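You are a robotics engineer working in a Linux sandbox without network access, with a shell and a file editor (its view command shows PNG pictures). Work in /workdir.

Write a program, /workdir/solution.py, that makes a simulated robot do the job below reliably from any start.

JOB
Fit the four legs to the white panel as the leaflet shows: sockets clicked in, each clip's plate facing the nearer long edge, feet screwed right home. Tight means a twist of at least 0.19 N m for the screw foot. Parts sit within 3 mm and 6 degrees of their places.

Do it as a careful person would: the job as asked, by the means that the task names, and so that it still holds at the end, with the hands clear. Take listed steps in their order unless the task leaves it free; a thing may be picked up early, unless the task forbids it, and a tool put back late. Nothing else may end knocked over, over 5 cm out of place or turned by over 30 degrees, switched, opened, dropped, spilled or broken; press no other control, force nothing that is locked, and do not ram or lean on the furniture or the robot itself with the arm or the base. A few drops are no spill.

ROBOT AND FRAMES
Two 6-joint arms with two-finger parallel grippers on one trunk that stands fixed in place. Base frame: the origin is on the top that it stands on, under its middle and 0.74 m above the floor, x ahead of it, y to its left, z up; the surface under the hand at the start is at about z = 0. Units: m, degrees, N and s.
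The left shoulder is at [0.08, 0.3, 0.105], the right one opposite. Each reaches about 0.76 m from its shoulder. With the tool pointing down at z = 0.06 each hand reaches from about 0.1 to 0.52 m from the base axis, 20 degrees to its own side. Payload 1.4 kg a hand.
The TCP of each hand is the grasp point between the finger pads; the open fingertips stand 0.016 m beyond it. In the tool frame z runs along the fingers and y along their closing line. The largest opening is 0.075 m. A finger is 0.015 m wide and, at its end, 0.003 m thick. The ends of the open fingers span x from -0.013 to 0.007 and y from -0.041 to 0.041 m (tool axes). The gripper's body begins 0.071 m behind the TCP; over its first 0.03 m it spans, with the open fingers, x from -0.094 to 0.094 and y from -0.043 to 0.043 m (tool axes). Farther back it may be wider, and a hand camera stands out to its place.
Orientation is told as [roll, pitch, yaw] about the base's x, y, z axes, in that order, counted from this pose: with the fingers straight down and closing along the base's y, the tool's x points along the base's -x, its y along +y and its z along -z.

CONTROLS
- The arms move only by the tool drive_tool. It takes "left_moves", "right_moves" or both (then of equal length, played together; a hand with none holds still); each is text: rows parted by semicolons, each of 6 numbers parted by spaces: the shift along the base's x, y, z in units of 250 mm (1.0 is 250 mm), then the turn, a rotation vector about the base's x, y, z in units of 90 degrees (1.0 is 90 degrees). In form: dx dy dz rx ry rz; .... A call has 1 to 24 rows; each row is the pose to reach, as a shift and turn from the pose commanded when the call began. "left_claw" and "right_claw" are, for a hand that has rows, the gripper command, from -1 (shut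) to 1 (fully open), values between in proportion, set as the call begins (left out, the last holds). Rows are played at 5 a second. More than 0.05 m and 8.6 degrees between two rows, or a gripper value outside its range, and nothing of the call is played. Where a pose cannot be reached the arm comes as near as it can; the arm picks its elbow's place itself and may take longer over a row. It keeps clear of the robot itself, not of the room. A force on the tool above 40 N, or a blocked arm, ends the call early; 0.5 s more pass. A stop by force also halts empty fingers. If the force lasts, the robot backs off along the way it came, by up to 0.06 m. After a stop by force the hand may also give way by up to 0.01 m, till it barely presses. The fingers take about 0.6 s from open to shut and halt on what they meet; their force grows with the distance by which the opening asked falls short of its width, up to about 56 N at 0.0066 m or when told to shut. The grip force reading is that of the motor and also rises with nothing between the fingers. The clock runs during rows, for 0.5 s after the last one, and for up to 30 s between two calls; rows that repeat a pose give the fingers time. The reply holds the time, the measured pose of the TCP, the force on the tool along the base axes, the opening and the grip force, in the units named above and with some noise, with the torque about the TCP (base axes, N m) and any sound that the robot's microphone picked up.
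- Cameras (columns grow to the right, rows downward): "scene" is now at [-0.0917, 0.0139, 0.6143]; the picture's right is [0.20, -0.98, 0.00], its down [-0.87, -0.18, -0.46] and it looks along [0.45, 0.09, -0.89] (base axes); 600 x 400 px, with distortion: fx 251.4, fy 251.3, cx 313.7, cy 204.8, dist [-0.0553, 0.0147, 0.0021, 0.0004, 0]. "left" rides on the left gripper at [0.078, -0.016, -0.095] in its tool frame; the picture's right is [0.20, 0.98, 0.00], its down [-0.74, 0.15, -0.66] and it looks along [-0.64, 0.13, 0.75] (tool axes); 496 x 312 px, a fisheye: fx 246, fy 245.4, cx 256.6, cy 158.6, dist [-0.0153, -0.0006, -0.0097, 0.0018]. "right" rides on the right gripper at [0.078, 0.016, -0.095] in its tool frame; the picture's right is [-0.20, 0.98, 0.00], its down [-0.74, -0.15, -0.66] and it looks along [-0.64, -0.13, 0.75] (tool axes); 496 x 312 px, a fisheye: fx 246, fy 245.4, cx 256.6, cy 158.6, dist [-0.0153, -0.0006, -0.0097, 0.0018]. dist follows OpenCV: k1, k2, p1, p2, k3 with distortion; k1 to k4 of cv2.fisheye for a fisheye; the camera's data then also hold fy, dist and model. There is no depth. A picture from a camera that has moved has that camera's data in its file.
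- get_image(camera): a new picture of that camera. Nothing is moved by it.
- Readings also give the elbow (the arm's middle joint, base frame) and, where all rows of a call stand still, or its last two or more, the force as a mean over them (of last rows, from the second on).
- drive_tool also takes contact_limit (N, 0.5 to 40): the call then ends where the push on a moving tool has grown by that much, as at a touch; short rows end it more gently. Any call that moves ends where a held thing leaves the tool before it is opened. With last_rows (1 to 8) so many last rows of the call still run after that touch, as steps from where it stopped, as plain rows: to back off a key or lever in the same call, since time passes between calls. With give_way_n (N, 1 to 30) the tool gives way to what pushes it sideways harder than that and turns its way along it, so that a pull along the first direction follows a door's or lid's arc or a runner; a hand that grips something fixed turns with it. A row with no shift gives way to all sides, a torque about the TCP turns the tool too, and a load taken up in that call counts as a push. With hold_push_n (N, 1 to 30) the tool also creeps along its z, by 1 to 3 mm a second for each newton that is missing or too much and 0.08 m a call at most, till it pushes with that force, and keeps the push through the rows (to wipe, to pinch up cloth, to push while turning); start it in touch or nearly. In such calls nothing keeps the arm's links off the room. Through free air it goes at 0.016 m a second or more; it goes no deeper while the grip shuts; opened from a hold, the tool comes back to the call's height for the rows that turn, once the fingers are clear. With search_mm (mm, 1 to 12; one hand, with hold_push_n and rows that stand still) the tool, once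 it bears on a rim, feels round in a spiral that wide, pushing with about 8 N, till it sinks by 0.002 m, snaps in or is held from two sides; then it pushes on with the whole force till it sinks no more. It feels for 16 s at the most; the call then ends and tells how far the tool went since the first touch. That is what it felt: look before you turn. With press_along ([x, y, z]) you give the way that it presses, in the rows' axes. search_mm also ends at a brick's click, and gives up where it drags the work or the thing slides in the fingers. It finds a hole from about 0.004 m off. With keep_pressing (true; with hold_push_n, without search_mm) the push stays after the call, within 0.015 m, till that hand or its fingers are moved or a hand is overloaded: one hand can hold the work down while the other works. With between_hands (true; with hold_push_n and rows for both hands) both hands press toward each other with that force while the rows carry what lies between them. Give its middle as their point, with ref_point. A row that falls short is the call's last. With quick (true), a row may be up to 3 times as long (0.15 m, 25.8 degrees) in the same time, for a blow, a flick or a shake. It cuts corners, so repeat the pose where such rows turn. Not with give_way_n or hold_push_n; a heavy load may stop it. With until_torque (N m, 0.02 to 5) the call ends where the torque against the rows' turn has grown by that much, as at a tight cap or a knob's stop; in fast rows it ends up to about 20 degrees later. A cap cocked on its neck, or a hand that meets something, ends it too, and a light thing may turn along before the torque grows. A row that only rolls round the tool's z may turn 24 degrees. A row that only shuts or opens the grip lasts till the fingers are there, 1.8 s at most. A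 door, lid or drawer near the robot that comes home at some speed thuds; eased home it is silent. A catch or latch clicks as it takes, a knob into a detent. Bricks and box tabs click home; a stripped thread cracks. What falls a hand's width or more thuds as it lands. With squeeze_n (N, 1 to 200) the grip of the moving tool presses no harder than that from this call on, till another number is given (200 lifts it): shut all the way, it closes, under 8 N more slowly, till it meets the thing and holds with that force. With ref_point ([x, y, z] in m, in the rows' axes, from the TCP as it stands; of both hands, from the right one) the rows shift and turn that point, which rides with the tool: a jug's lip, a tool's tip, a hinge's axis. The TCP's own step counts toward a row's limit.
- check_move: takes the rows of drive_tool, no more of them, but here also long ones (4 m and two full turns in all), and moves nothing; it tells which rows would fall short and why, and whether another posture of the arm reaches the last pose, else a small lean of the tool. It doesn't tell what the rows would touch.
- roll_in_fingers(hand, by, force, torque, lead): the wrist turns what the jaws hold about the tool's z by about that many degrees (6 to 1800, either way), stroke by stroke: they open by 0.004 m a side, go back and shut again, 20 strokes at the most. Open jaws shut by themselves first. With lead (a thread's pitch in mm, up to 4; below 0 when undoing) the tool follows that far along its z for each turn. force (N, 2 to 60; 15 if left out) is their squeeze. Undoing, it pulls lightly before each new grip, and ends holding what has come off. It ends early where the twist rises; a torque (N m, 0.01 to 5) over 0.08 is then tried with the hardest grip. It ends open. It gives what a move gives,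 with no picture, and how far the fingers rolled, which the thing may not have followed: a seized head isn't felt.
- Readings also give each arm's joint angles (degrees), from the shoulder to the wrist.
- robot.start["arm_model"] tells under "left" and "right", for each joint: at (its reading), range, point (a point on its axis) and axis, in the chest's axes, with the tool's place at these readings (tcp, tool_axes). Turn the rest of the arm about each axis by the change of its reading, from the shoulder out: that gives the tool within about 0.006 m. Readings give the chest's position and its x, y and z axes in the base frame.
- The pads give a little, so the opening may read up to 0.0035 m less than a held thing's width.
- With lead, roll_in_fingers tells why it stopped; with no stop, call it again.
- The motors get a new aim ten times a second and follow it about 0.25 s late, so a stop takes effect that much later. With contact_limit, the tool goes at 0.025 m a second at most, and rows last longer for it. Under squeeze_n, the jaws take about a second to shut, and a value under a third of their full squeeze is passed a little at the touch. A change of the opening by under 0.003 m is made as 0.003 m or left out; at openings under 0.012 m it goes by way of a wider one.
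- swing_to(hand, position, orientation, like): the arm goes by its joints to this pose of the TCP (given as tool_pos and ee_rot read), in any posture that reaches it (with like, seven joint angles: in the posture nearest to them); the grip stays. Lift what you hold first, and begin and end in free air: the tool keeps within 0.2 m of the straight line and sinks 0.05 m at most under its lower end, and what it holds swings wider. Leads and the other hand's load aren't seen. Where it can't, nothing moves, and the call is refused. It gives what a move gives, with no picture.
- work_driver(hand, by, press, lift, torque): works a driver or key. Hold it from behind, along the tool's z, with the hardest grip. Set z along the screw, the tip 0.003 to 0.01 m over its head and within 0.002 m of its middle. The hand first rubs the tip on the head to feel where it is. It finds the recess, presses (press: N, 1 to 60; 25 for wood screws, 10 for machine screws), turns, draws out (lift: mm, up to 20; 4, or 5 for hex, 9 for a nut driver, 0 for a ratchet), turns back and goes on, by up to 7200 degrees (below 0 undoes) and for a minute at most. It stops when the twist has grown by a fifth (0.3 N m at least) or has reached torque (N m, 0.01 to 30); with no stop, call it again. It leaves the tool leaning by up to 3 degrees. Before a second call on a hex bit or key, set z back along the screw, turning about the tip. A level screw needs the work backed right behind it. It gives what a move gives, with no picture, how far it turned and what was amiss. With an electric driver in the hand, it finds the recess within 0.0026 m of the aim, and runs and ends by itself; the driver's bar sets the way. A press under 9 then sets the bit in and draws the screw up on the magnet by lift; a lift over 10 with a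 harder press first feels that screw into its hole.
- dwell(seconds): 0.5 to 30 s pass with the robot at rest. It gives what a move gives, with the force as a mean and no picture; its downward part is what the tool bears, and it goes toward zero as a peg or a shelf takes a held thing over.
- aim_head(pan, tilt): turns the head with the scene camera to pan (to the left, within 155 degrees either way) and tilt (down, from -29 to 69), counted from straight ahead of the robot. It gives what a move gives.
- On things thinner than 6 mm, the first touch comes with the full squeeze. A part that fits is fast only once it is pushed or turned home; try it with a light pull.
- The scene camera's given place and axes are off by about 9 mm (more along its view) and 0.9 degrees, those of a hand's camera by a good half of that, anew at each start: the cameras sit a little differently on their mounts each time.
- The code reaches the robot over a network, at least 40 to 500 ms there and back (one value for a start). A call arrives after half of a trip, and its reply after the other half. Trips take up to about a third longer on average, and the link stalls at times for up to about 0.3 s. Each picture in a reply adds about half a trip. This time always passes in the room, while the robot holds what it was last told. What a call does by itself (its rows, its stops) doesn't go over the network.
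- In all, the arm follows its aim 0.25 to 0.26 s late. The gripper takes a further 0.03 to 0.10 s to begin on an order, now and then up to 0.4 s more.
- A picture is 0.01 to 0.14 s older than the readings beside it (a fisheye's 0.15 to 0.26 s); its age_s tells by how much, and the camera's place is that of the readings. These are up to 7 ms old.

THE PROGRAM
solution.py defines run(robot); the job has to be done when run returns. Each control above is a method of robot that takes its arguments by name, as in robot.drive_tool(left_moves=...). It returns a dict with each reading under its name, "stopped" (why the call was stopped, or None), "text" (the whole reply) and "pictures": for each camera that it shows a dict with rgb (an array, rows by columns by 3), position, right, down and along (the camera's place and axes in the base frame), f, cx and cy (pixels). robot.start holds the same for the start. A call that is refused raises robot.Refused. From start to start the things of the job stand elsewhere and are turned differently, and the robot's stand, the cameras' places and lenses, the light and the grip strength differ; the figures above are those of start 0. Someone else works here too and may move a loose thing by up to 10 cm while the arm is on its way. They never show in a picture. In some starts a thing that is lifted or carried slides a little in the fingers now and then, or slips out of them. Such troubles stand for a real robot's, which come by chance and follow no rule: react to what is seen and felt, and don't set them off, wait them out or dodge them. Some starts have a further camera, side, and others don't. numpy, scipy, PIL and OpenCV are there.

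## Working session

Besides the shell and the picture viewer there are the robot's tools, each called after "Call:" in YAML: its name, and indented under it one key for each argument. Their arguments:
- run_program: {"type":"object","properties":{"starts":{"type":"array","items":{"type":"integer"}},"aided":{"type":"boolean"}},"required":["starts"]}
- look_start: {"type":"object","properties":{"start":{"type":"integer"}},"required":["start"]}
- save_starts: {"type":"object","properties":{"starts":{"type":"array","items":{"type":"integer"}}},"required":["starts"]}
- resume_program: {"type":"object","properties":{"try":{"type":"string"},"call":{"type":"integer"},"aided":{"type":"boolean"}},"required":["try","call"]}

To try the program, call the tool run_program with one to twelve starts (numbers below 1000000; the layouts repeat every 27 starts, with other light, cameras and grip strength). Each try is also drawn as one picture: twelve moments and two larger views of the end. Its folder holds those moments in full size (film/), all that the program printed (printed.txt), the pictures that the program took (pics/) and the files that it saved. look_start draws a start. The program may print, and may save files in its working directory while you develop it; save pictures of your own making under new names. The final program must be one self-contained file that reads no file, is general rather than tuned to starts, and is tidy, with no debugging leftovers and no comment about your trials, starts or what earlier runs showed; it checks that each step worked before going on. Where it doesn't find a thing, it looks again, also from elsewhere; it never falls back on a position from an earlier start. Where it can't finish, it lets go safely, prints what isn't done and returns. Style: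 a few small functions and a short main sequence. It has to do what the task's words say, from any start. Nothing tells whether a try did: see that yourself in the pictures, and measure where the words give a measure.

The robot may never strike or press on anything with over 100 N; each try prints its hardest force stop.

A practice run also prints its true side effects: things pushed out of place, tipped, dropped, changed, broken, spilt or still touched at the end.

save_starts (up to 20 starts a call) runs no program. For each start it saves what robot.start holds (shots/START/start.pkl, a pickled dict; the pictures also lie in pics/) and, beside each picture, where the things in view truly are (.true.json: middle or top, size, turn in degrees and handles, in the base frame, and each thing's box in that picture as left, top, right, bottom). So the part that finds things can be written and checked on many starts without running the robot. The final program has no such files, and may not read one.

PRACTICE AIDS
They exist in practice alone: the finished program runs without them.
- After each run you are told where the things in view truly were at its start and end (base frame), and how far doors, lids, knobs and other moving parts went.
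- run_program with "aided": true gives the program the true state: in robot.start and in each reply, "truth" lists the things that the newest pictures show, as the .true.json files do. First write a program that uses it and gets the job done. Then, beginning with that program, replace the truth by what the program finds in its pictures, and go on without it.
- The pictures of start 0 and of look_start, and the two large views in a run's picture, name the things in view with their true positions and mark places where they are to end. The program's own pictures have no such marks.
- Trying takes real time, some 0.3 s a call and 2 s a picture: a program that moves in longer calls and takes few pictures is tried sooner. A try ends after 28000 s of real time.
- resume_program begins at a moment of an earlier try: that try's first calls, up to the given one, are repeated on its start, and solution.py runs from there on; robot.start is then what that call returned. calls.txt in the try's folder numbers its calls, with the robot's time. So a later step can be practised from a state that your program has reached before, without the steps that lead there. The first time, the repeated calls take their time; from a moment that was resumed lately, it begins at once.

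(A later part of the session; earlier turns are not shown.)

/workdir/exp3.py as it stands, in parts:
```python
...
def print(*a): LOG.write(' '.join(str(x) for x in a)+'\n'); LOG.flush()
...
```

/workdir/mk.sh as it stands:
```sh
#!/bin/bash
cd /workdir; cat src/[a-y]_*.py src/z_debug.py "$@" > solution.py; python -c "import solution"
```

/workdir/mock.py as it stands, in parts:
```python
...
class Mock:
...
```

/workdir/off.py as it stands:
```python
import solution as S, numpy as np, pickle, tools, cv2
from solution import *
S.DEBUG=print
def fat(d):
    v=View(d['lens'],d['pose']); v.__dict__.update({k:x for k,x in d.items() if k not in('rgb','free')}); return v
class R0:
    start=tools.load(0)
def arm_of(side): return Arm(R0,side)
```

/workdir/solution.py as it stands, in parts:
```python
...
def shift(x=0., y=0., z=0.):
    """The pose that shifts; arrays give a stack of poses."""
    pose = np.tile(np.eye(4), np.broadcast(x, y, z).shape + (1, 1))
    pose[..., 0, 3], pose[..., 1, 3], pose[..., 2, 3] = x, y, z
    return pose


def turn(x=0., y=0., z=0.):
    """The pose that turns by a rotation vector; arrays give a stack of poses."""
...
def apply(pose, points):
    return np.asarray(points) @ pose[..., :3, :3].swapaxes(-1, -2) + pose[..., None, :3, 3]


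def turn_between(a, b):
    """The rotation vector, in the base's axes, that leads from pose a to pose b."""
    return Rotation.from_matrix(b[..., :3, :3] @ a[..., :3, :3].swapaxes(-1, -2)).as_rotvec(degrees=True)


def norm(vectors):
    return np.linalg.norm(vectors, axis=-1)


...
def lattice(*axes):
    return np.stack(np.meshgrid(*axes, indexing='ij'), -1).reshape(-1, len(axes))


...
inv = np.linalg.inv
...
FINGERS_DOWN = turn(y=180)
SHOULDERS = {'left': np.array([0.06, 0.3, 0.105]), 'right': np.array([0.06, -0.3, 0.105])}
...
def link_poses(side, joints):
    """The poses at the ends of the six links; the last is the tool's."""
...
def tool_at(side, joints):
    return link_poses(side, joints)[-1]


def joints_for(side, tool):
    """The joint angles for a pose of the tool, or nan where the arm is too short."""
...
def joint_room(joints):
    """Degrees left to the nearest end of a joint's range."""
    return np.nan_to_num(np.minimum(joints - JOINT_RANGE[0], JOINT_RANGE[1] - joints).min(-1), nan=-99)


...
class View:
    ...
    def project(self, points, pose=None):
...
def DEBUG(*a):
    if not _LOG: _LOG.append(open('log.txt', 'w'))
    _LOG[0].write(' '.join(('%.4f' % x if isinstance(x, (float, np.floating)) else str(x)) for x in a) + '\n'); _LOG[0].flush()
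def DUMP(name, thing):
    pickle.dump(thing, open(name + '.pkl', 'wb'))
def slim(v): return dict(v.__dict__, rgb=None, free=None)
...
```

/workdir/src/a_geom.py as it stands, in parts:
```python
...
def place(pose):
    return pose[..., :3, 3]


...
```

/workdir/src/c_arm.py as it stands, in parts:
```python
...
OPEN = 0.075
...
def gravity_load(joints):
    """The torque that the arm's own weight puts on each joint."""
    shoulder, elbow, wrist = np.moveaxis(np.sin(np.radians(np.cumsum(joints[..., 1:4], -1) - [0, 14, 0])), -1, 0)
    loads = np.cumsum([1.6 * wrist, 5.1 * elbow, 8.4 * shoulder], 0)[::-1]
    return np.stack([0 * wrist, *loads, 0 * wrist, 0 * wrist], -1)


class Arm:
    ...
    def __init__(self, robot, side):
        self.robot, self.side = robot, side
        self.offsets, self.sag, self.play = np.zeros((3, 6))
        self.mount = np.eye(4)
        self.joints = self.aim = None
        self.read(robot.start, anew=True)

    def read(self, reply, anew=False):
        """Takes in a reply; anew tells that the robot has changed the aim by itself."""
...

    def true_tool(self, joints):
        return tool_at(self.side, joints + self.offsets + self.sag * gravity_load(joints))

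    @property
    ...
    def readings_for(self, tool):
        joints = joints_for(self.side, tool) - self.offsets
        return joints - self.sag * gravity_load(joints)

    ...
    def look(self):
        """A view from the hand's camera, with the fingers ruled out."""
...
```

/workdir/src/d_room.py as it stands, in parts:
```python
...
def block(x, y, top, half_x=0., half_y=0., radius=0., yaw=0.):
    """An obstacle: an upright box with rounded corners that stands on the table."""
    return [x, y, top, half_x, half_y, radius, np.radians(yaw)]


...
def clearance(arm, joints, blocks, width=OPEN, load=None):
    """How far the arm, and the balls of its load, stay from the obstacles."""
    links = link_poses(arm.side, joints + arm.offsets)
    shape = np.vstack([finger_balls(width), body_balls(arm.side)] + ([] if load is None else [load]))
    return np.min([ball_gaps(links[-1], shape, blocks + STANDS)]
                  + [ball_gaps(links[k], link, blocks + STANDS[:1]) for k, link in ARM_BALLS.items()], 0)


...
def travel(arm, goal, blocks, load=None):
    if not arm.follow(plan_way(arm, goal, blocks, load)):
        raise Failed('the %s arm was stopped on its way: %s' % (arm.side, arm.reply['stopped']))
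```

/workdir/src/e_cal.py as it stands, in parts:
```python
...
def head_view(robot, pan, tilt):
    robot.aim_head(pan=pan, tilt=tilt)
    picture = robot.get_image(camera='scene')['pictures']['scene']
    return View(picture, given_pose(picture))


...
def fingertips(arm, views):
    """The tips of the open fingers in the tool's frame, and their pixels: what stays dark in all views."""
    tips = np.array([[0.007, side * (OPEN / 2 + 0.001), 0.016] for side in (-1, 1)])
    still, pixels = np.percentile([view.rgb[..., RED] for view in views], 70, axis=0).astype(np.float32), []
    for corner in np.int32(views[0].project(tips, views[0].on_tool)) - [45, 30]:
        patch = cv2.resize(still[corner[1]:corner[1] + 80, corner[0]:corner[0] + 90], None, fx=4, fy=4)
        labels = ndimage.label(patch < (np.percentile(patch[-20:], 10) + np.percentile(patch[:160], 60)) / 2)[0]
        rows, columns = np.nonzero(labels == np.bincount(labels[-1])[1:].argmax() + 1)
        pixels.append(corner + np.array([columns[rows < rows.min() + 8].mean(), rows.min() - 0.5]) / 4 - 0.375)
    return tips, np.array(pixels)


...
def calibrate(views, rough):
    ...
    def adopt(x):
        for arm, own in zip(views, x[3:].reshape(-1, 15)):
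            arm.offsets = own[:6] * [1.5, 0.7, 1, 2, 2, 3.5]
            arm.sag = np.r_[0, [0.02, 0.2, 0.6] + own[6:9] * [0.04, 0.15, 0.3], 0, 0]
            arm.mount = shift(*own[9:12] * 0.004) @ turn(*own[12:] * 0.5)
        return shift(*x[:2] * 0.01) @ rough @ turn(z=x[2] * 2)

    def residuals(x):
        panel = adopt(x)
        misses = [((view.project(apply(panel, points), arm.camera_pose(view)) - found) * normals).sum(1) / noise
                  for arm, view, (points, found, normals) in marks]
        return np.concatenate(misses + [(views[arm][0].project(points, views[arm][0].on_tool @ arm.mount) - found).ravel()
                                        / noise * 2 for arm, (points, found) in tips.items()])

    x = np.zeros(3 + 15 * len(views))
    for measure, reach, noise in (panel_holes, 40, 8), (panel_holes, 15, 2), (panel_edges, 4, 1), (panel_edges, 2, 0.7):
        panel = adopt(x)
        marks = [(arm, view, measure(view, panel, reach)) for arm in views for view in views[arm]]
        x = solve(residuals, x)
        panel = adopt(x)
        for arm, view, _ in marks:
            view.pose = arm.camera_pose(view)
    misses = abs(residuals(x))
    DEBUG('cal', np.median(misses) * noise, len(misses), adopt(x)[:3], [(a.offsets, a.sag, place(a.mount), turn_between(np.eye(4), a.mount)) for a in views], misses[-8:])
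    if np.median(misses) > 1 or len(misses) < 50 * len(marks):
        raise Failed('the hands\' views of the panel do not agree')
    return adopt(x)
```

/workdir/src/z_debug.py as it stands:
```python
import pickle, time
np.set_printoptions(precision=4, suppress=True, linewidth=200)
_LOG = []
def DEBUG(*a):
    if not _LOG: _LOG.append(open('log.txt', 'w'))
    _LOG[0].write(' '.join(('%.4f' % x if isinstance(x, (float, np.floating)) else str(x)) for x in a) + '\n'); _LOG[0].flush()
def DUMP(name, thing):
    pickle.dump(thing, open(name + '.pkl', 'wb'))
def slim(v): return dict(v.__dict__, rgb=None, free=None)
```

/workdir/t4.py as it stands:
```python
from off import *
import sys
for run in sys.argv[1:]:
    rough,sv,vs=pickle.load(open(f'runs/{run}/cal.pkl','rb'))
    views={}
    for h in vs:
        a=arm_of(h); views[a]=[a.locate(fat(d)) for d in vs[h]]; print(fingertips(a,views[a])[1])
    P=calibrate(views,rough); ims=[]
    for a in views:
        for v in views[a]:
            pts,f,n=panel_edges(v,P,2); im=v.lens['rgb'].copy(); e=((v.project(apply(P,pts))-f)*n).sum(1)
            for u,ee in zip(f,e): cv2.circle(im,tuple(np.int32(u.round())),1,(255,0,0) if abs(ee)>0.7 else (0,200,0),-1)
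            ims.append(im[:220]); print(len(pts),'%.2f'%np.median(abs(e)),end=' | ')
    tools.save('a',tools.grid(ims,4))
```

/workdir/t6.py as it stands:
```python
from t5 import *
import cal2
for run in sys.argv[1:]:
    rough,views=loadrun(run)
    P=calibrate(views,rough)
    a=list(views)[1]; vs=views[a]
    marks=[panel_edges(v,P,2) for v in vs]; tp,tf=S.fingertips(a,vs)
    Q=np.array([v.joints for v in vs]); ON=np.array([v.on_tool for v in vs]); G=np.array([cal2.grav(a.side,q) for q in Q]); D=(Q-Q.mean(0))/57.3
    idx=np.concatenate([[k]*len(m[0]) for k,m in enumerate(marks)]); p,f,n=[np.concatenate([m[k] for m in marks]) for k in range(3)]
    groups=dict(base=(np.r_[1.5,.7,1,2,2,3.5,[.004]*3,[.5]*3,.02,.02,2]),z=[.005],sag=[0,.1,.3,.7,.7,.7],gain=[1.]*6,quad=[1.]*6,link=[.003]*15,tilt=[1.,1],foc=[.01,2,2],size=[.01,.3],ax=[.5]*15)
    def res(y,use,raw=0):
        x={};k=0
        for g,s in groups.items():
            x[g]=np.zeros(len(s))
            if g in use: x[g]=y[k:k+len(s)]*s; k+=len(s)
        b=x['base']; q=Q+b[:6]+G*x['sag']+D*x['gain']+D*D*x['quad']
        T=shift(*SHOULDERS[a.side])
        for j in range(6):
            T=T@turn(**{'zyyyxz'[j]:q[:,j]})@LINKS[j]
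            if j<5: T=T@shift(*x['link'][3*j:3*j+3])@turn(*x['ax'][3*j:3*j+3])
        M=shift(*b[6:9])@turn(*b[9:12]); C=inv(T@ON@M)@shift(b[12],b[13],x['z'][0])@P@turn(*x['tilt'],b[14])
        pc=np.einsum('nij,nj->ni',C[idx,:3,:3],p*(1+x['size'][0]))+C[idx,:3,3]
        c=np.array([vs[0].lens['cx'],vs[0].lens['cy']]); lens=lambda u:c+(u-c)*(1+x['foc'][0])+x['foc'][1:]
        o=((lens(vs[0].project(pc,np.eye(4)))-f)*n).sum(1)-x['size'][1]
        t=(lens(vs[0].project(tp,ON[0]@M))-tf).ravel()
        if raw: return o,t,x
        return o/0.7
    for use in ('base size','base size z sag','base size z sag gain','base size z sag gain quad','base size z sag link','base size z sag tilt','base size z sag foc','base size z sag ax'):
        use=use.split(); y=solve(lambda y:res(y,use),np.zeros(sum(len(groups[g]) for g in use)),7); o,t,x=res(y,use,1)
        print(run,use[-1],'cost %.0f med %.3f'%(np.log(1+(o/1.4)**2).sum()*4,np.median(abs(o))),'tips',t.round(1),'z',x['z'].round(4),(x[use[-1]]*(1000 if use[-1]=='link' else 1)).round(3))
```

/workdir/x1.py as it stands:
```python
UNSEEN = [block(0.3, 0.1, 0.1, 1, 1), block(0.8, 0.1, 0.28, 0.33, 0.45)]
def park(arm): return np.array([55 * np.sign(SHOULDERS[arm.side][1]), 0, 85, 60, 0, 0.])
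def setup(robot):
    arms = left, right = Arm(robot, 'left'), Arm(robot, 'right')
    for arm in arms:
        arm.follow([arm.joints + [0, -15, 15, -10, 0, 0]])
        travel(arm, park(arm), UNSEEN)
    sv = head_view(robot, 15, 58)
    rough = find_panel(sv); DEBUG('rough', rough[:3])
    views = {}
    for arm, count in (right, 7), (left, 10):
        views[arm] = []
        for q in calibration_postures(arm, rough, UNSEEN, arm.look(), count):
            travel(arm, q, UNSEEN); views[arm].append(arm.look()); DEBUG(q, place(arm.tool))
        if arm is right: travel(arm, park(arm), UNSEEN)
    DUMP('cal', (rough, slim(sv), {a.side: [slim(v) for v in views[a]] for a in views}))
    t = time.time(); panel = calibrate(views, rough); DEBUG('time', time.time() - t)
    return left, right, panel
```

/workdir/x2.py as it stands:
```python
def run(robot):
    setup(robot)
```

```bash
cd /workdir; python - <<'E'
s=open('t6.py').read()
s=s.replace("    a=list(views)[1]; vs=views[a]\n","    for a in views: one(run,a,views[a],P)\n")
head,rest=s.split("    for a in views: one(run,a,views[a],P)\n")
body="def one(run,a,vs,P):\n"+rest
body=body.replace("for use in ('base size','base size z sag',","for use in ('base size z sag tilt','base size z sag tilt gain','base size z sag tilt link','base size z sag tilt ax','base size z sag tilt foc','base size z sag tilt geo') or (")
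body=body.replace("ax=[.5]*15)","ax=[.5]*15,geo=[.002]*5)").replace("p*(1+x['size'][0]))","p*(1+x['size'][0])+geo(p,x['geo']))")
body=body.replace("print(run,use[-1],","print(run[4:],a.side[0],'xy',((place(P)[:2]+x['base'][12:14])*1000).round(),x['tilt'].round(2),use[-1],")
geo='''def geo(p,g):
    hole=((abs(p[:,0])<0.08)&(abs(p[:,1])<0.11)&(abs(p[:,1])>0.09))[:,None]
    return hole*(np.sign(p)*[g[0],g[1],0]+[g[2],0,g[3]]+(p-np.sign(p)*[.07,.1,0])/.0073*g[4])
'''
open('t7.py','w').write("from t5 import *\nimport cal2\n"+geo+body+head.split("import cal2\n")[1]+"    for a in views: one(run,a,views[a],P)\n")
E
python t7.py 005_start0 005_start8 005_start26 008_start12 | cut -c1-230
```

```text
start0 r xy [337. 151.] [0.27 0.54] tilt cost 452 med 0.185 tips [ 2.2 -3.7 -1.6 -3.6] z [0.0022] [0.273 0.542]
start0 r xy [336. 150.] [0.32 0.51] gain cost 442 med 0.180 tips [ 2.3 -4.3 -1.6 -4.2] z [0.0054] [ 0.109 -0.05  -0.1   -0.51  -0.338  0.077]
start0 r xy [336. 151.] [0.16 0.51] link cost 418 med 0.173 tips [ 2.4 -4.  -1.1 -4.1] z [0.0001] [-3.499  0.28  -0.045  1.201  0.28  -0.313 -0.414  0.28   1.775  0.238  0.28   2.806  0.238  1.013 -1.566]
start0 r xy [339. 150.] [0.19 0.54] ax cost 428 med 0.171 tips [ 2.4 -3.6 -1.7 -3.4] z [0.0019] [ 0.02   0.182 -0.222  0.148 -0.2   -0.035  0.31   0.037 -0.252 -0.04   0.013  0.106 -0.04   0.085  0.024]
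start0 r xy [337. 151.] [0.43 0.44] foc cost 437 med 0.183 tips [ 2.2 -3.7 -2.4 -3.9] z [0.004] [ 0.     1.706 -1.426]
start0 r xy [337. 151.] [0.26 0.57] geo cost 440 med 0.178 tips [ 2.2 -3.7 -1.6 -3.6] z [0.0021] [ 0. -0.  0.  0.  0.]
start0 l xy [345. 157.] [0.3  0.62] tilt cost 1282 med 0.220 tips [ 1.7 -3.8 -1.9 -4.4] z [-0.003] [0.305 0.621]
start0 l xy [343. 158.] [0.36 0.79] gain cost 1145 med 0.209 tips [ 1.1 -3.9 -0.9 -4.2] z [-0.0014] [ 0.016  2.263 -0.458 -0.637 -0.558  0.02 ]
start0 l xy [345. 157.] [0.29 0.69] link cost 1222 med 0.207 tips [ 0.7 -1.3 -0.8 -1.7] z [-0.0029] [ 1.309  0.12   1.043  1.984  0.12   0.032 -1.727  0.12  -1.475 -0.499  0.12   2.17  -0.499  0.068 -2.993]
start0 l xy [345. 155.] [0.22 0.62] ax cost 1038 med 0.201 tips [ 1.2 -3.3 -2.  -4. ] z [-0.0026] [ 0.064  0.14  -0.95   0.152 -0.416  0.441  0.072 -0.123 -0.027 -0.134  0.585  0.009 -0.134 -0.114  0.078]
start0 l xy [346. 156.] [0.27 0.58] foc cost 1248 med 0.215 tips [ 0.8 -2.8 -2.5 -4. ] z [-0.0028] [ 0.     2.399 -1.244]
start0 l xy [345. 157.] [0.32 0.65] geo cost 1261 med 0.217 tips [ 1.6 -3.7 -1.9 -4.2] z [-0.0034] [ 0.  0. -0.  0.  0.]
start8 r xy [339. 157.] [0.26 0.87] tilt cost 379 med 0.152 tips [-0.3 -4.7 -2.9 -4. ] z [0.0003] [0.262 0.869]
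start8 r xy [338. 156.] [0.24 0.9 ] gain cost 367 med 0.153 tips [-0.6 -4.5 -2.7 -4. ] z [0.0012] [-0.107 -0.028 -0.231 -0.477 -0.297  0.105]
start8 r xy [338. 156.] [0.23 0.87] link cost 370 med 0.152 tips [-0.6 -4.4 -2.4 -3.9] z [-0.0014] [-2.093 -0.013  0.499  1.665 -0.013 -0.533 -0.224 -0.013  0.507  0.506 -0.013  1.845  0.506  0.49  -1.454]
start8 r xy [339. 157.] [0.22 0.91] ax cost 371 med 0.153 tips [-0.4 -4.2 -2.8 -3.5] z [-0.001] [ 0.107  0.182  0.013  0.055 -0.207  0.04   0.125 -0.041 -0.11  -0.025 -0.288 -0.01  -0.025  0.102  0.108]
start8 r xy [339. 157.] [0.43 0.77] foc cost 375 med 0.151 tips [-0.3 -4.8 -3.2 -4.2] z [0.0019] [-0.001  0.481 -1.187]
start8 r xy [339. 157.] [0.3 0.9] geo cost 367 med 0.148 tips [-0.2 -4.6 -2.8 -3.9] z [0.0002] [ 0. -0. -0. -0. -0.]
start8 l xy [336. 149.] [-0.14  0.91] tilt cost 920 med 0.174 tips [ 1.1 -2.2 -1.8 -3.2] z [-0.0027] [-0.135  0.912]
start8 l xy [334. 150.] [-0.15  0.94] gain cost 820 med 0.169 tips [ 1.  -3.5 -1.4 -4.4] z [-0.0001] [ 0.006  1.944 -0.412 -0.537 -0.053  0.017]
start8 l xy [337. 149.] [-0.17  0.96] link cost 890 med 0.170 tips [ 0.7 -1.3 -1.4 -2.3] z [-0.0013] [ 0.43  -0.014  0.462  1.1   -0.014 -0.468 -0.507 -0.014  0.37  -0.078 -0.014 -2.106 -0.078  0.384 -0.425]
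start8 l xy [337. 150.] [-0.16  0.94] ax cost 805 med 0.164 tips [ 0.8 -1.8 -1.8 -3. ] z [-0.0026] [ 0.077  0.094  0.02   0.177 -0.204  0.297  0.05  -0.04   0.006  0.069  0.433 -0.02   0.069 -0.035  0.052]
start8 l xy [336. 149.] [-0.14  0.91] foc cost 909 med 0.173 tips [ 0.6 -1.6 -2.1 -3. ] z [-0.0028] [ 0.     1.448 -0.385]
start8 l xy [336. 149.] [-0.11  0.98] geo cost 878 med 0.166 tips [ 1.  -1.9 -1.7 -2.9] z [-0.0033] [ 0.  0. -0.  0.  0.]
start26 r xy [319. 145.] [0.25 0.91] tilt cost 650 med 0.205 tips [-1.3 -5.8 -4.9 -4.9] z [0.0037] [0.253 0.911]
start26 r xy [318. 144.] [0.26 0.91] gain cost 644 med 0.201 tips [-1.1 -6.1 -4.8 -5.2] z [0.0043] [ 0.146 -0.098 -0.12  -0.161 -0.158  0.09 ]
start26 r xy [319. 146.] [0.02 0.94] link cost 618 med 0.199 tips [-1.5 -4.9 -4.5 -4.2] z [0.002] [ 1.605  0.372 -0.718  1.012  0.372  0.484 -2.047  0.372 -1.152 -0.007  0.372  0.072 -0.007  0.821 -1.348]
start26 r xy [321. 144.] [0.13 0.88] ax cost 626 med 0.200 tips [-1.4 -5.9 -5.2 -5. ] z [0.0037] [-0.166  0.195 -0.483  0.164 -0.12   0.011  0.122  0.316 -0.105  0.02   0.182  0.086  0.02   0.018 -0.078]
start26 r xy [318. 145.] [0.06 1.  ] foc cost 633 med 0.201 tips [-1.9 -6.1 -5.7 -5.9] z [0.0023] [0.    2.277 1.136]
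start26 r xy [319. 145.] [0.37 0.94] geo cost 600 med 0.201 tips [-1.  -5.7 -4.7 -4.9] z [0.0038] [-0.    -0.001 -0.    -0.    -0.   ]
start26 l xy [330. 145.] [-0.05  0.71] tilt cost 1029 med 0.182 tips [ 2.1 -0.5 -1.  -1.8] z [-0.0005] [-0.05   0.706]
start26 l xy [329. 146.] [-0.06  0.7 ] gain cost 982 med 0.184 tips [ 2.  -0.6 -1.  -1.8] z [-0.0014] [ 0.089  1.6   -0.109  0.052  0.041  0.06 ]
start26 l xy [330. 146.] [-0.09  0.71] link cost 964 med 0.174 tips [ 2.2 -1.3 -1.2 -2.6] z [-0.0005] [ 1.012  0.242  0.178  1.418  0.242 -0.317 -1.415  0.242 -0.201  0.401  0.242 -0.713  0.401 -0.144  0.477]
start26 l xy [330. 145.] [-0.15  0.68] ax cost 922 med 0.178 tips [ 2.  -0.7 -1.3 -2.1] z [-0.0002] [-0.129  0.195 -0.393  0.12  -0.357  0.207  0.031  0.094  0.118  0.039 -0.084 -0.038  0.039 -0.091  0.007]
start26 l xy [329. 145.] [0.01 0.79] foc cost 1018 med 0.184 tips [ 1.8 -0.6 -1.2 -2.1] z [-0.0012] [0.001 0.721 1.093]
start26 l xy [330. 145.] [-0.03  0.8 ] geo cost 965 med 0.178 tips [ 2.  -0.3 -1.  -1.6] z [-0.0009] [ 0.  0. -0.  0.  0.]
start12 r xy [340. 247.] [0.31 1.12] tilt cost 96 med 0.140 tips [ 2.2 -4.2 -0.5 -3.4] z [-0.0017] [0.311 1.119]
start12 r xy [341. 248.] [0.31 1.11] gain cost 85 med 0.129 tips [ 2.2 -3.2 -0.2 -2.3] z [-0.0013] [ 0.213  0.355  0.558  0.155 -0.364  0.002]
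start12 r xy [340. 246.] [0.34 1.11] link cost 88 med 0.133 tips [ 1.9 -4.2 -0.2 -3.5] z [-0.0026] [-2.868 -0.232  0.92   1.086 -0.232 -1.067 -0.372 -0.232  0.401 -0.5   -0.232  2.591 -0.5    0.31  -0.994]
start12 r xy [340. 247.] [0.18 1.23] ax cost 75 med 0.126 tips [ 2.  -4.6 -0.4 -3.9] z [-0.0016] [-0.076  0.178 -0.036 -0.111 -0.078  0.142 -0.032 -0.013 -0.119  0.09   0.463  0.201  0.09  -0.137  0.01 ]
start12 r xy [340. 247.] [0.4  1.08] foc cost 93 med 0.139 tips [ 2.1 -3.8 -0.8 -3.2] z [-0.0011] [-0.     0.835 -0.858]
start12 r xy [340. 247.] [0.31 1.11] geo cost 93 med 0.132 tips [ 2.2 -4.3 -0.6 -3.6] z [-0.0014] [-0. -0. -0.  0. -0.]
start12 l xy [341. 249.] [-0.15  0.67] tilt cost 237 med 0.195 tips [ 1.5 -4.6 -1.2 -4.1] z [-0.0049] [-0.148  0.666]
start12 l xy [338. 250.] [-0.14  0.66] gain cost 176 med 0.174 tips [ 1.  -6.1 -1.1 -5.5] z [0.004] [ 0.071  1.114 -0.346 -1.659 -0.535  0.   ]
start12 l xy [341. 249.] [-0.22  0.85] link cost 186 med 0.174 tips [ 2.7 -5.3 -0.7 -5. ] z [0.0004] [-1.686 -0.207 -0.156  0.634 -0.207 -0.925 -0.758 -0.207  0.99  -1.098 -0.207 -3.306 -1.098  1.763  0.985]
start12 l xy [342. 249.] [-0.2  0.8] ax cost 165 med 0.169 tips [ 1.9 -3.5 -0.6 -3. ] z [-0.0028] [ 0.006 -0.017 -0.105  0.012 -0.235  0.261 -0.207 -0.126 -0.332 -0.023  0.819  0.269 -0.023 -0.094  0.021]
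start12 l xy [341. 249.] [-0.15  0.61] foc cost 228 med 0.195 tips [ 1.  -4.6 -1.6 -4.5] z [-0.0034] [-0.002  1.623 -1.059]
start12 l xy [341. 249.] [-0.15  0.68] geo cost 234 med 0.197 tips [ 1.5 -4.7 -1.2 -4.2] z [-0.005] [0. 0. 0. 0. 0.]
```

```bash
cd /workdir; python - <<'E'
def rep(f,a,b):
    s=open(f).read(); assert a in s,(f,a); open(f,'w').write(s.replace(a,b))
rep('src/c_arm.py',"self.mount = np.eye(4)","self.base = self.mount = np.eye(4)")
rep('src/c_arm.py',"""    def true_tool(self, joints):
        return tool_at(self.side, joints + self.offsets + self.sag * gravity_load(joints))
""","""    def links(self, joints):
        return [self.base @ link for link in link_poses(self.side, joints + self.offsets + self.sag * gravity_load(joints))]

    def true_tool(self, joints):
        return self.links(joints)[-1]
""")
rep('src/c_arm.py',"""        joints = joints_for(self.side, tool) - self.offsets
        return joints - self.sag * gravity_load(joints)""","""        joints = joints_for(self.side, inv(self.base) @ tool) - self.offsets
        return joints - self.sag * gravity_load(joints - self.sag * gravity_load(joints))""")
rep('src/d_room.py',"links = link_poses(arm.side, joints + arm.offsets)","links = arm.links(joints)")
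rep('src/e_cal.py',"[0.007, side * (OPEN / 2 + 0.001), 0.016]","[0.006, side * (OPEN / 2 + 0.0012), 0.0135]")
rep('src/e_cal.py',"x[3:].reshape(-1, 15)","x[3:].reshape(-1, 20)")
rep('src/e_cal.py',"3 + 15 * len","3 + 20 * len")
rep('src/e_cal.py',"[0.04, 0.15, 0.3]","[0.08, 0.2, 0.3]")
rep('src/e_cal.py',"turn(*own[12:] * 0.5)\n","""turn(*own[12:15] * 0.5)
            stand = shift(*SHOULDERS[arm.side])
            arm.base = stand @ shift(*own[15:18] * 0.003) @ turn(*own[18:] * 0.6) @ inv(stand)
""")
rep('src/e_cal.py',"""        return np.concatenate(misses + [(views[arm][0].project(points, views[arm][0].on_tool @ arm.mount) - found).ravel()
                                        / noise * 2 for arm, (points, found) in tips.items()])""","""        for arm, (points, found) in tips.items():
            view = views[arm][0]
            misses += [(view.project(points, view.on_tool @ arm.mount) - found).ravel() / 2] * 40
        return np.concatenate(misses)""")
rep('src/e_cal.py',"(panel_edges, 4, 1), (panel_edges, 2, 0.7)","(panel_edges, 4, 1), (panel_edges, 2, 1)")
rep('src/e_cal.py',"DEBUG('cal', np.median(misses) * noise, len(misses), adopt(x)[:3], [(a.offsets, a.sag, place(a.mount), turn_between(np.eye(4), a.mount)) for a in views], misses[-8:])",
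"DEBUG('cal', np.median(misses) * noise, len(misses), place(adopt(x)), x[2] * 2, x[3:].reshape(-1, 20).round(1), misses[-164:-156] * 2)")
E
cat > x3.py <<'E'
KIND = {'leg socket': 'socket', 'leg tube': 'tube', 'plinth clip': 'clip', 'screw foot': 'foot'}
class Spy:
    """keeps the newest truth"""
    def __init__(s, robot): s.r = robot; s.start = robot.start; s.Refused = robot.Refused; s.truth = []; s.note(robot.start)
    def note(s, r):
        for t in r.get('truth') or []:
            s.truth = [u for u in s.truth if not (u['name'] == t['name'] and norm(np.subtract(u['centre'], t['centre'])) < 0.03)] + [t]
        s.last = r.get('truth') or getattr(s, 'last', None)
    def __getattr__(s, k):
        def f(**a):
            r = getattr(s.r, k)(**a); s.note(r); return r
        return f
def true_blocks(truth, skip=None):
    out = [block(0.3, 0.1, 0.027, 1, 1)]
    for t in truth:
        if t is skip: continue
        x, y, z = t['centre']
        if t['name'] == 'leaflet': out += [block(x, y, 0.1, 0.21, 0.097, yaw=t['yaw']), block(x, y, 0.27, 0.21, 0.06, yaw=t['yaw'])]
        else: out.append(block(x, y, min(t['foot_top_z'][1], z + 0.05), radius=t['size'][1] / 2))
    if not any(t['name'] == 'leaflet' for t in truth): out.append(UNSEEN[1])
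    return out
def hand_on(pose, spins, leans):
    spin, lean = lattice(spins, leans).T
    return pose @ turn(z=spin) @ turn(y=-lean) @ FINGERS_DOWN, spin, lean
E
cat > x4.py <<'E'
def run(robot):
    robot = Spy(robot); survey = []; close = []
    left, right, panel = setup(robot)
    def post(az, q): return np.array([az] + q, float)
    def scene(pan, tilt):
        v = head_view(robot, pan, tilt); survey.append(dict(slim(v), who='scene', arms=[a.joints for a in (left, right)]))
    def hand(a):
        v = a.look(); survey.append(dict(slim(v), who=a.side, arms=[a.joints for a in (left, right)]))
    try:
        for az in (-40, 0, 35, 70, 105):
            for a, s in (left, 1), (right, -1):
                if a is right and az == 105: continue
                travel(a, post(s * az, [-15, 95, 70, 0, 0]), UNSEEN); hand(a)
            scene(15 if az < 50 else 35, 55) if az != 35 else scene(45, 50)
        for az in (110, 70, 30, -10):
            travel(left, post(az, [-45, 135, 84, 0, 0]), UNSEEN); hand(left)
        scene(45, 50)
        for az in (-40, 0, 40, 80):
            travel(right, post(az, [-45, 135, 84, 0, 0]), UNSEEN); hand(right)
        scene(-20, 55)
        truth = list(robot.truth)
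        for a, kinds in (left, ('socket', 'tube')), (right, ('clip', 'foot')):
            o = right if a is left else left
            travel(o, park(o), UNSEEN)
            for t in truth:
                if KIND.get(t['name']) not in kinds: continue
                c = np.array(t['centre']) + [0, 0, 0.03 if t['name'] == 'leg tube' else 0]
                T, spin, lean = hand_on(shift(*c), np.arange(0, 360, 10), np.arange(-30, 61, 5))
                T = T @ shift(-0.012, 0, -0.075); q = a.readings_for(T); ok = joint_room(q) > 4
                T, q, lean = T[ok], q[ok], lean[ok]; B = true_blocks(truth)
                ok = clearance(a, q, B) > 0.028; T, q, lean = T[ok], q[ok], lean[ok]
                if not len(q): DEBUG('no view', t); continue
                eye = apply(T, [[0.078, 0, -0.095]])[:, 0]; ch = [np.argmin(abs(lean - 5) + 0.1 * abs(q[:, 5]) + 0.3 * abs(q[:, 4]))]
                for k in range(2): ch.append(np.argmax(np.minimum(norm(eye[:, None] - eye[ch]).min(1), 0.13) - 0.0005 * abs(lean)))
                for k in sorted(ch, key=lambda k: q[k, 5]):
                    try: travel(a, q[k], B)
                    except Failed as e: DEBUG(e, t); continue
                    close.append(dict(slim(a.look()), who=a.side, truth=t, now=robot.last))
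    finally:
        DUMP('data', dict(survey=survey, close=close, truth=robot.truth, panel=panel, cal={a.side: (a.offsets, a.sag, a.base, a.mount) for a in (left, right)}))
E
./mk.sh x1.py x3.py x4.py; python t4.py 008_start12 008_start0 | cut -c1-200; cat > t3.py <<'E'
import solution as S, mock, numpy as np, time, os, sys, traceback
os.chdir('/tmp'); S.DEBUG=lambda *a: print(*a) if not isinstance(a[0],np.ndarray) and a[0] not in ('rough','time') else 0
for n in map(int,sys.argv[1:]):
    r=mock.Mock(S,n); t=time.time()
    S.calibrate=lambda v,r:r
    try: S.run(r); ok='ok'
    except Exception as e: ok=traceback.format_exc()
    print(n,ok,r.calls,r.rows,round(time.time()-t,1))
E
python t3.py 0 12 1 5
```

```text
[[184.8438 145.    ]
 [321.0909 121.25  ]]
[[187.651  121.25  ]
 [327.8535 144.25  ]]
cal 0.2804268340914674 2398 [0.3403 0.2484 0.018 ] -0.5904501064658095 [[ 0.1  0.8  0.  -0.2  0.9  0.1 -0.  -0.6 -2.   0.9 -0.3 -1.  -0.1 -0.3  0.8  0.1 -0.1  0.5 -0.9 -1.6]
 [-0.4 -0.7  1.  -1.2 -0.   0.3  1.9 -1.1 -1.3 -0.1 -0.9  0.  -1.1 -0.6 -0.  -0.3  0.1  0.7  0.2 -0.6]] [0.6433 0.052  0.1464 0.2382 0.4069 0.8853 0.6026 0.645 ]
135 0.26 | 127 0.19 | 135 0.20 | 133 0.22 | 118 0.16 | 113 0.19 | 116 0.18 | 144 0.33 | 124 0.39 | 116 0.32 | 116 0.22 | 113 0.50 | 116 0.55 | 113 0.29 | 118 0.19 | 119 0.57 | 122 0.29 | [[188.9819 13
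 [329.4193 109.75  ]]
[[202.7833 114.25  ]
 [331.0979 137.25  ]]
cal 0.2634295304814711 2338 [0.343  0.1517 0.018 ] -0.964635158856725 [[-0.6  0.3  0.8 -0.1 -0.3  0.7 -0.1 -1.7 -0.3 -0.7  1.2  0.3 -0.4  1.3 -1.2  0.4  1.2 -0.5 -0.6 -1. ]
 [-0.7 -0.2 -1.1 -1.1 -1.3  1.2  1.3  0.3 -2.3 -1.5  0.9 -2.4  0.5 -0.2  0.  -0.5 -1.   0.3 -1.1 -1.4]] [0.0453 0.0527 1.0363 1.4436 0.0434 0.0383 0.1988 0.1746]
125 0.17 | 130 0.16 | 137 0.17 | 118 0.40 | 121 0.13 | 112 0.32 | 103 0.25 | 122 0.26 | 120 0.45 | 116 0.31 | 105 0.31 | 120 0.54 | 123 0.48 | 115 0.31 | 111 0.26 | 116 0.40 | 124 0.22 | 
0 Traceback (most recent call last):
  File "/workdir/t3.py", line 6, in <module>
    try: S.run(r); ok='ok'
         ~~~~~^^^
  File "/workdir/solution.py", line 614, in run
    travel(left, post(az, [-45, 135, 84, 0, 0]), UNSEEN); hand(left)
    ~~~~~~^^^^^^^^^^^^^^^^^^^^^^^^^^^^^^^^^^^^^^^^^^^^^^
  File "/workdir/solution.py", line 391, in travel
    if not arm.follow(plan_way(arm, goal, blocks, load)):
                      ~~~~~~~~^^^^^^^^^^^^^^^^^^^^^^^^^
  File "/workdir/solution.py", line 387, in plan_way
    raise Failed('no free way for the %s arm' % arm.side)
solution.Failed: no free way for the left arm
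 68 324 1.6
12 Traceback (most recent call last):
  File "/workdir/t3.py", line 6, in <module>
    try: S.run(r); ok='ok'
         ~~~~~^^^
  File "/workdir/solution.py", line 614, in run
    travel(left, post(az, [-45, 135, 84, 0, 0]), UNSEEN); hand(left)
    ~~~~~~^^^^^^^^^^^^^^^^^^^^^^^^^^^^^^^^^^^^^^^^^^^^^^
  File "/workdir/solution.py", line 391, in travel
    if not arm.follow(plan_way(arm, goal, blocks, load)):
                      ~~~~~~~~^^^^^^^^^^^^^^^^^^^^^^^^^
  File "/workdir/solution.py", line 387, in plan_way
    raise Failed('no free way for the %s arm' % arm.side)
solution.Failed: no free way for the left arm
 69 313 1.5
1 Traceback (most recent call last):
  File "/workdir/t3.py", line 6, in <module>
    try: S.run(r); ok='ok'
         ~~~~~^^^
  File "/workdir/solution.py", line 614, in run
    travel(left, post(az, [-45, 135, 84, 0, 0]), UNSEEN); hand(left)
    ~~~~~~^^^^^^^^^^^^^^^^^^^^^^^^^^^^^^^^^^^^^^^^^^^^^^
  File "/workdir/solution.py", line 391, in travel
    if not arm.follow(plan_way(arm, goal, blocks, load)):
                      ~~~~~~~~^^^^^^^^^^^^^^^^^^^^^^^^^
  File "/workdir/solution.py", line 387, in plan_way
    raise Failed('no free way for the %s arm' % arm.side)
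solution.Failed: no free way for the left arm
 68 319 1.7
5 Traceback (most recent call last):
  File "/workdir/t3.py", line 6, in <module>
    try: S.run(r); ok='ok'
         ~~~~~^^^
  File "/workdir/solution.py", line 614, in run
    travel(left, post(az, [-45, 135, 84, 0, 0]), UNSEEN); hand(left)
    ~~~~~~^^^^^^^^^^^^^^^^^^^^^^^^^^^^^^^^^^^^^^^^^^^^^^
  File "/workdir/solution.py", line 391, in travel
    if not arm.follow(plan_way(arm, goal, blocks, load)):
                      ~~~~~~~~^^^^^^^^^^^^^^^^^^^^^^^^^
  File "/workdir/solution.py", line 387, in plan_way
    raise Failed('no free way for the %s arm' % arm.side)
solution.Failed: no free way for the left arm
 68 319 1.5
```

```bash
cd /workdir; python - <<'E'
from off import *
a=arm_of('left')
for q in ([-15,95,70,0,0],[-25,100,84,0,0],[-25,100,84,0,90],[-45,115,84,0,90],[-55,125,84,0,90],[-40,105,84,0,90],[-10,75,84,0,0],[0,65,84,0,0],[0,65,84,0,90],[10,60,84,0,90],[-10,80,84,0,90]):
    q=np.array([0]+q,float); T=a.true_tool(q); print(q,place(T),apply(T,[[.078,0,-.095]])[0],T[:3,:3]@[-.64,.13,.75],clearance(a,q,UNSEEN[:1]))
E
```

```text
[  0. -15.  95.  70.   0.   0.] [0.3246 0.3    0.2315] [0.2095 0.3    0.2748] [ 0.9293  0.13   -0.3295] 0.11341185569763183
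[  0. -25. 100.  84.   0.   0.] [0.2346 0.3    0.2255] [0.1277 0.3    0.2863] [ 0.8663  0.13   -0.4708] 0.10363448858261108
[  0. -25. 100.  84.   0.  90.] [0.2757 0.344  0.2413] [0.2416 0.422  0.33  ] [ 0.3901 -0.64   -0.6536] 0.10363448858261108
[  0. -45. 115.  84.   0.  90.] [0.2084 0.344  0.2159] [0.1667 0.422  0.3013] [ 0.4456 -0.64   -0.6171] 0.07096551805734634
[  0. -55. 125.  84.   0.  90.] [0.1788 0.344  0.1806] [0.1371 0.422  0.266 ] [ 0.4456 -0.64   -0.6171] 0.03971339014172554
[  0. -40. 105.  84.   0.  90.] [0.2308 0.344  0.2592] [0.1818 0.422  0.3406] [ 0.4977 -0.64   -0.5759] 0.08063129782676696
[  0. -10.  75.  84.   0.   0.] [0.3169 0.3    0.2943] [0.2011 0.3    0.3355] [ 0.9349  0.13   -0.3133] 0.11650846600532531
[ 0.  0. 65. 84.  0.  0.] [0.3627 0.3    0.2983] [0.2469 0.3    0.3395] [ 0.9349  0.13   -0.3133] 0.11899999976158142
[ 0.  0. 65. 84.  0. 90.] [0.4005 0.344  0.3209] [0.3515 0.422  0.4024] [ 0.4977 -0.64   -0.5759] 0.11899999976158142
[ 0. 10. 60. 84.  0. 90.] [0.4409 0.344  0.2892] [0.3992 0.422  0.3746] [ 0.4456 -0.64   -0.6171] 0.11650846600532531
[  0. -10.  80.  84.   0.  90.] [0.3492 0.344  0.2892] [0.3076 0.422  0.3746] [ 0.4456 -0.64   -0.6171] 0.11650846600532531
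```

```bash
cd /workdir; python - <<'E'
s=open('x4.py').read()
s=s.replace("[-15, 95, 70, 0, 0]","[-25, 100, 84, 0, 0]")
s=s.replace("for az in (110, 70, 30, -10):\n            travel(left, post(az, [-45, 135, 84, 0, 0])","for az in (125, 90, 55, 20):\n            travel(left, post(az, [-25, 100, 84, 0, 90])")
s=s.replace("for az in (-40, 0, 40, 80):\n            travel(right, post(az, [-45, 135, 84, 0, 0])","for az in (-70, -35, 0, 35):\n            travel(right, post(az, [-25, 100, 84, 0, -90])")
s=s.replace("        scene(45, 50)\n        for az in (-70","        scene(45, 50); travel(left, park(left), UNSEEN)\n        for az in (-70")
open('x4.py','w').write(s)
E
./mk.sh x1.py x3.py x4.py; python t3.py 0 12 1 5 2>&1 | tail -30
```

```text
no view {'name': 'leg socket', 'centre': [0.293, 0.329, 0.02], 'size': [0.054, 0.054, 0.04], 'yaw': -53.0, 'tilt': 29, 'foot_top_z': [-0.016, 0.056]}
0 ok 182 1312 1.8
no view {'name': 'leg socket', 'centre': [0.414, 0.542, 0.022], 'size': [0.054, 0.054, 0.04], 'yaw': 130.0, 'tilt': 35, 'foot_top_z': [-0.016, 0.06]}
12 ok 182 1243 1.8
no view {'name': 'screw foot', 'centre': [0.505, -0.023, 0.019], 'size': [0.051, 0.051, 0.038], 'yaw': -2.0, 'tilt': 0, 'foot_top_z': [0.0, 0.038], 'box': [451, 111, 484, 151]}
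1 ok 190 1335 1.9
no view {'name': 'leg socket', 'centre': [0.231, 0.291, 0.022], 'size': [0.054, 0.054, 0.04], 'yaw': -171.0, 'tilt': 37, 'foot_top_z': [-0.013, 0.057]}
5 ok 188 1325 2.0
```

```bash
cd /workdir; sed -i 's/clearance(a, q, B) > 0.028/clearance(a, q, B) > 0.02/; s/shift(-0.012, 0, -0.075)/shift(-0.012, 0, -0.08)/' x4.py; ./mk.sh x1.py x3.py x4.py; python t3.py 0 12 1 5 26 19 2>&1 | tail -30
```

```text
0 ok 190 1399 1.7
12 ok 189 1306 1.8
no view {'name': 'screw foot', 'centre': [0.505, -0.023, 0.019], 'size': [0.051, 0.051, 0.038], 'yaw': -2.0, 'tilt': 0, 'foot_top_z': [0.0, 0.038], 'box': [451, 111, 484, 151]}
1 ok 189 1334 1.9
5 ok 195 1403 2.2
26 ok 195 1469 2.0
19 ok 200 1372 2.6
```

Call:
run_program:
  starts: [0,12,1,5]
  aided: true

```text
start 0: the program ran to its end; ended at 441 s after 288 calls; force stops 0; side effects: none; picture: runs/009_start0/film.png
truly, at the start (base frame, m): leg tube middle [0.125, 0.189, 0.048], turned -131.0 degrees; plinth clip middle [0.259, -0.095, 0.035], turned -90.0 degrees; leg tube middle [0.393, 0.677, 0.048], turned 156.0 degrees; plinth clip middle [0.262, -0.171, 0.035], turned -80.0 degrees; leg tube middle [0.189, 0.696, 0.048], turned 146.0 degrees; plinth clip middle [0.259, -0.245, 0.035], turned -90.0 degrees; leg tube middle [0.482, 0.544, 0.048], turned 68.0 degrees; plinth clip middle [0.287, -0.333, 0.038], turned 174.0 degrees; leg socket middle [0.293, 0.329, 0.02], turned -53.0 degrees; screw foot middle [0.409, -0.085, 0.02], turned 80.0 degrees; screw foot middle [0.209, -0.016, 0.019], turned 143.0 degrees; leg socket middle [0.357, 0.473, 0.034], turned 44.0 degrees; screw foot middle [0.435, -0.28, 0.019], turned 100.0 degrees; leg socket middle [0.265, 0.62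, 0.034], turned -90.0 degrees; screw foot middle [0.369, -0.441, 0.019], turned -101.0 degrees; leaflet middle [0.641, 0.038, 0.133], turned -105.0 degrees
truly, at the end (base frame, m): leg tube middle [0.125, 0.189, 0.048], turned -131.0 degrees; plinth clip middle [0.259, -0.095, 0.035], turned -90.0 degrees; leg tube middle [0.393, 0.677, 0.048], turned 156.0 degrees; plinth clip middle [0.262, -0.171, 0.035], turned -80.0 degrees; leg tube middle [0.189, 0.696, 0.048], turned 146.0 degrees; plinth clip middle [0.259, -0.245, 0.035], turned -90.0 degrees; leg tube middle [0.482, 0.544, 0.048], turned 68.0 degrees; plinth clip middle [0.287, -0.333, 0.038], turned 174.0 degrees; leg socket middle [0.293, 0.329, 0.02], turned -53.0 degrees; screw foot middle [0.409, -0.085, 0.02], turned 80.0 degrees; leg socket middle [0.169, 0.42, 0.02], turned 172.0 degrees; screw foot middle [0.209, -0.016, 0.019], turned 143.0 degrees; leg socket middle [0.357, 0.473, 0.034], turned 44.0 degrees; screw foot middle [0.435, -0.28, 0.019], turned 100.0 degrees; leg socket middle [0.265, 0.62, 0.034], turned -90.0 degrees; screw foot middle [0.369, -0.441, 0.019], turned -101.0 degrees

start 12: the program ran to its end; ended at 480 s after 288 calls; force stops 0; side effects: none; picture: runs/009_start12/film.png
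truly, at the start (base frame, m): leg tube middle [0.449, 0.416, 0.048], turned -33.0 degrees; plinth clip middle [0.259, 0.005, 0.035], turned -90.0 degrees; plinth clip middle [0.286, -0.074, 0.039], turned -51.0 degrees; leg tube middle [0.201, 0.629, 0.048], turned 20.0 degrees; plinth clip middle [0.365, -0.084, 0.035], turned 99.0 degrees; leg tube middle [0.014, 0.474, 0.048], turned -21.0 degrees; plinth clip middle [0.259, -0.22, 0.035], turned -90.0 degrees; leg socket middle [0.265, 0.495, 0.034], turned -90.0 degrees; screw foot middle [0.142, 0.07, 0.019], turned 170.0 degrees; leg socket middle [0.414, 0.542, 0.022], turned 130.0 degrees; screw foot middle [0.437, 0.036, 0.019], turned 38.0 degrees; leg socket middle [0.265, 0.645, 0.034], turned -90.0 degrees; screw foot middle [0.172, -0.235, 0.019], turned -4.0 degrees; leg socket middle [0.363, 0.727, 0.034], turned 23.0 degrees; screw foot middle [0.402, -0.272, 0.02], turned 138.0 degrees; leaflet middle [0.608, 0.209, 0.133], turned -84.0 degrees
truly, at the end (base frame, m): leg tube middle [0.449, 0.416, 0.048], turned -33.0 degrees; plinth clip middle [0.259, 0.005, 0.035], turned -90.0 degrees; leg tube middle [0.185, 0.393, 0.048], turned 39.0 degrees; plinth clip middle [0.286, -0.074, 0.039], turned -51.0 degrees; leg tube middle [0.201, 0.629, 0.048], turned 20.0 degrees; plinth clip middle [0.365, -0.084, 0.035], turned 99.0 degrees; leg tube middle [0.014, 0.474, 0.048], turned -21.0 degrees; plinth clip middle [0.259, -0.22, 0.035], turned -90.0 degrees; leg socket middle [0.265, 0.495, 0.034], turned -90.0 degrees; screw foot middle [0.142, 0.07, 0.019], turned 170.0 degrees; leg socket middle [0.414, 0.542, 0.022], turned 130.0 degrees; screw foot middle [0.437, 0.036, 0.019], turned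 38.0 degrees; leg socket middle [0.265, 0.645, 0.034], turned -90.0 degrees; screw foot middle [0.172, -0.235, 0.019], turned -4.0 degrees; leg socket middle [0.363, 0.727, 0.034], turned 23.0 degrees; screw foot middle [0.402, -0.272, 0.02], turned 138.0 degrees

start 1: the program ran to its end; ended at 423 s after 288 calls; force stops 0; side effects: none; picture: runs/009_start1/film.png
truly, at the start (base frame, m): leg tube middle [0.365, 0.413, 0.048], turned 115.0 degrees; plinth clip middle [0.209, -0.045, 0.035], turned -90.0 degrees; leg tube middle [0.036, 0.451, 0.048], turned 155.0 degrees; plinth clip middle [0.209, -0.122, 0.035], turned -95.0 degrees; leg tube middle [0.41, 0.733, 0.048], turned -107.0 degrees; plinth clip middle [0.286, -0.103, 0.035], turned 51.0 degrees; leg tube middle [0.034, 0.535, 0.048], turned -38.0 degrees; plinth clip middle [0.228, -0.202, 0.039], turned -92.0 degrees; leg socket middle [0.215, 0.445, 0.034], turned -90.0 degrees; screw foot middle [0.178, 0.029, 0.019], turned 92.0 degrees; leg socket middle [0.215, 0.52, 0.034], turned -90.0 degrees; screw foot middle [0.505, -0.023, 0.019], turned -2.0 degrees; leg socket middle [0.136, 0.652, 0.02], turned -175.0 degrees; screw foot middle [0.408, -0.22, 0.019], turned 113.0 degrees; leg socket middle [0.217, 0.75, 0.02], turned 136.0 degrees; screw foot middle [0.099, -0.091, 0.019], turned -165.0 degrees
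truly, at the end (base frame, m): leg tube middle [0.365, 0.413, 0.048], turned 115.0 degrees; plinth clip middle [0.209, -0.045, 0.035], turned -90.0 degrees; leg tube middle [0.036, 0.451, 0.048], turned 155.0 degrees; plinth clip middle [0.209, -0.122, 0.035], turned -95.0 degrees; leg tube middle [0.41, 0.733, 0.048], turned -107.0 degrees; plinth clip middle [0.286, -0.103, 0.035], turned 51.0 degrees; leg tube middle [0.034, 0.535, 0.048], turned -38.0 degrees; plinth clip middle [0.228, -0.202, 0.039], turned -92.0 degrees; leg socket middle [0.215, 0.445, 0.034], turned -90.0 degrees; screw foot middle [0.178, 0.029, 0.019], turned 92.0 degrees; leg socket middle [0.215, 0.52, 0.034], turned -90.0 degrees; screw foot middle [0.505, -0.023, 0.019], turned -2.0 degrees; leg socket middle [0.136, 0.652, 0.02], turned -175.0 degrees; screw foot middle [0.408, -0.22, 0.019], turned 113.0 degrees; leg socket middle [0.217, 0.75, 0.02], turned 136.0 degrees; screw foot middle [0.099, -0.091, 0.019], turned -165.0 degrees

start 5: the program ran to its end; ended at 417 s after 287 calls; force stops 0; side effects: none; picture: runs/009_start5/film.png
truly, at the start (base frame, m): leg tube middle [0.362, 0.613, 0.048], turned 151.0 degrees; plinth clip middle [0.254, -0.146, 0.035], turned -83.0 degrees; leg tube middle [-0.018, 0.365, 0.048], turned 134.0 degrees; plinth clip middle [0.208, -0.217, 0.035], turned -86.0 degrees; leg tube middle [0.401, 0.313, 0.048], turned -42.0 degrees; plinth clip middle [0.209, -0.295, 0.035], turned -90.0 degrees; leg tube middle [0.06, 0.537, 0.048], turned 78.0 degrees; plinth clip middle [0.209, -0.37, 0.035], turned -90.0 degrees; leg socket middle [0.231, 0.291, 0.022], turned -171.0 degrees; screw foot middle [0.147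, -0.005, 0.019], turned 135.0 degrees; leg socket middle [0.215, 0.42, 0.034], turned -90.0 degrees; screw foot middle [0.421, -0.09, 0.019], turned -72.0 degrees; leg socket middle [0.215, 0.495, 0.034], turned -90.0 degrees; screw foot middle [0.334, -0.439, 0.019], turned 38.0 degrees; leg socket middle [0.392, 0.537, 0.02], turned -44.0 degrees; screw foot middle [0.224, -0.494, 0.019], turned -84.0 degrees
truly, at the end (base frame, m): leg tube middle [0.362, 0.613, 0.048], turned 151.0 degrees; plinth clip middle [0.254, -0.146, 0.035], turned -83.0 degrees; leg tube middle [-0.018, 0.365, 0.048], turned 134.0 degrees; plinth clip middle [0.208, -0.217, 0.035], turned -86.0 degrees; leg tube middle [0.401, 0.313, 0.048], turned -42.0 degrees; plinth clip middle [0.209, -0.295, 0.035], turned -90.0 degrees; leg tube middle [0.06, 0.537, 0.048], turned 78.0 degrees; plinth clip middle [0.209, -0.37, 0.035], turned -90.0 degrees; leg socket middle [0.231, 0.291, 0.022], turned -171.0 degrees; screw foot middle [0.102, 0.027, 0.019], turned 127.0 degrees; leg socket middle [0.215, 0.42, 0.034], turned -90.0 degrees; screw foot middle [0.421, -0.09, 0.019], turned -72.0 degrees; leg socket middle [0.215, 0.495, 0.034], turned -90.0 degrees; screw foot middle [0.334, -0.439, 0.019], turned 38.0 degrees; leg socket middle [0.392, 0.537, 0.02], turned -44.0 degrees; screw foot middle [0.224, -0.494, 0.019], turned -84.0 degrees
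```

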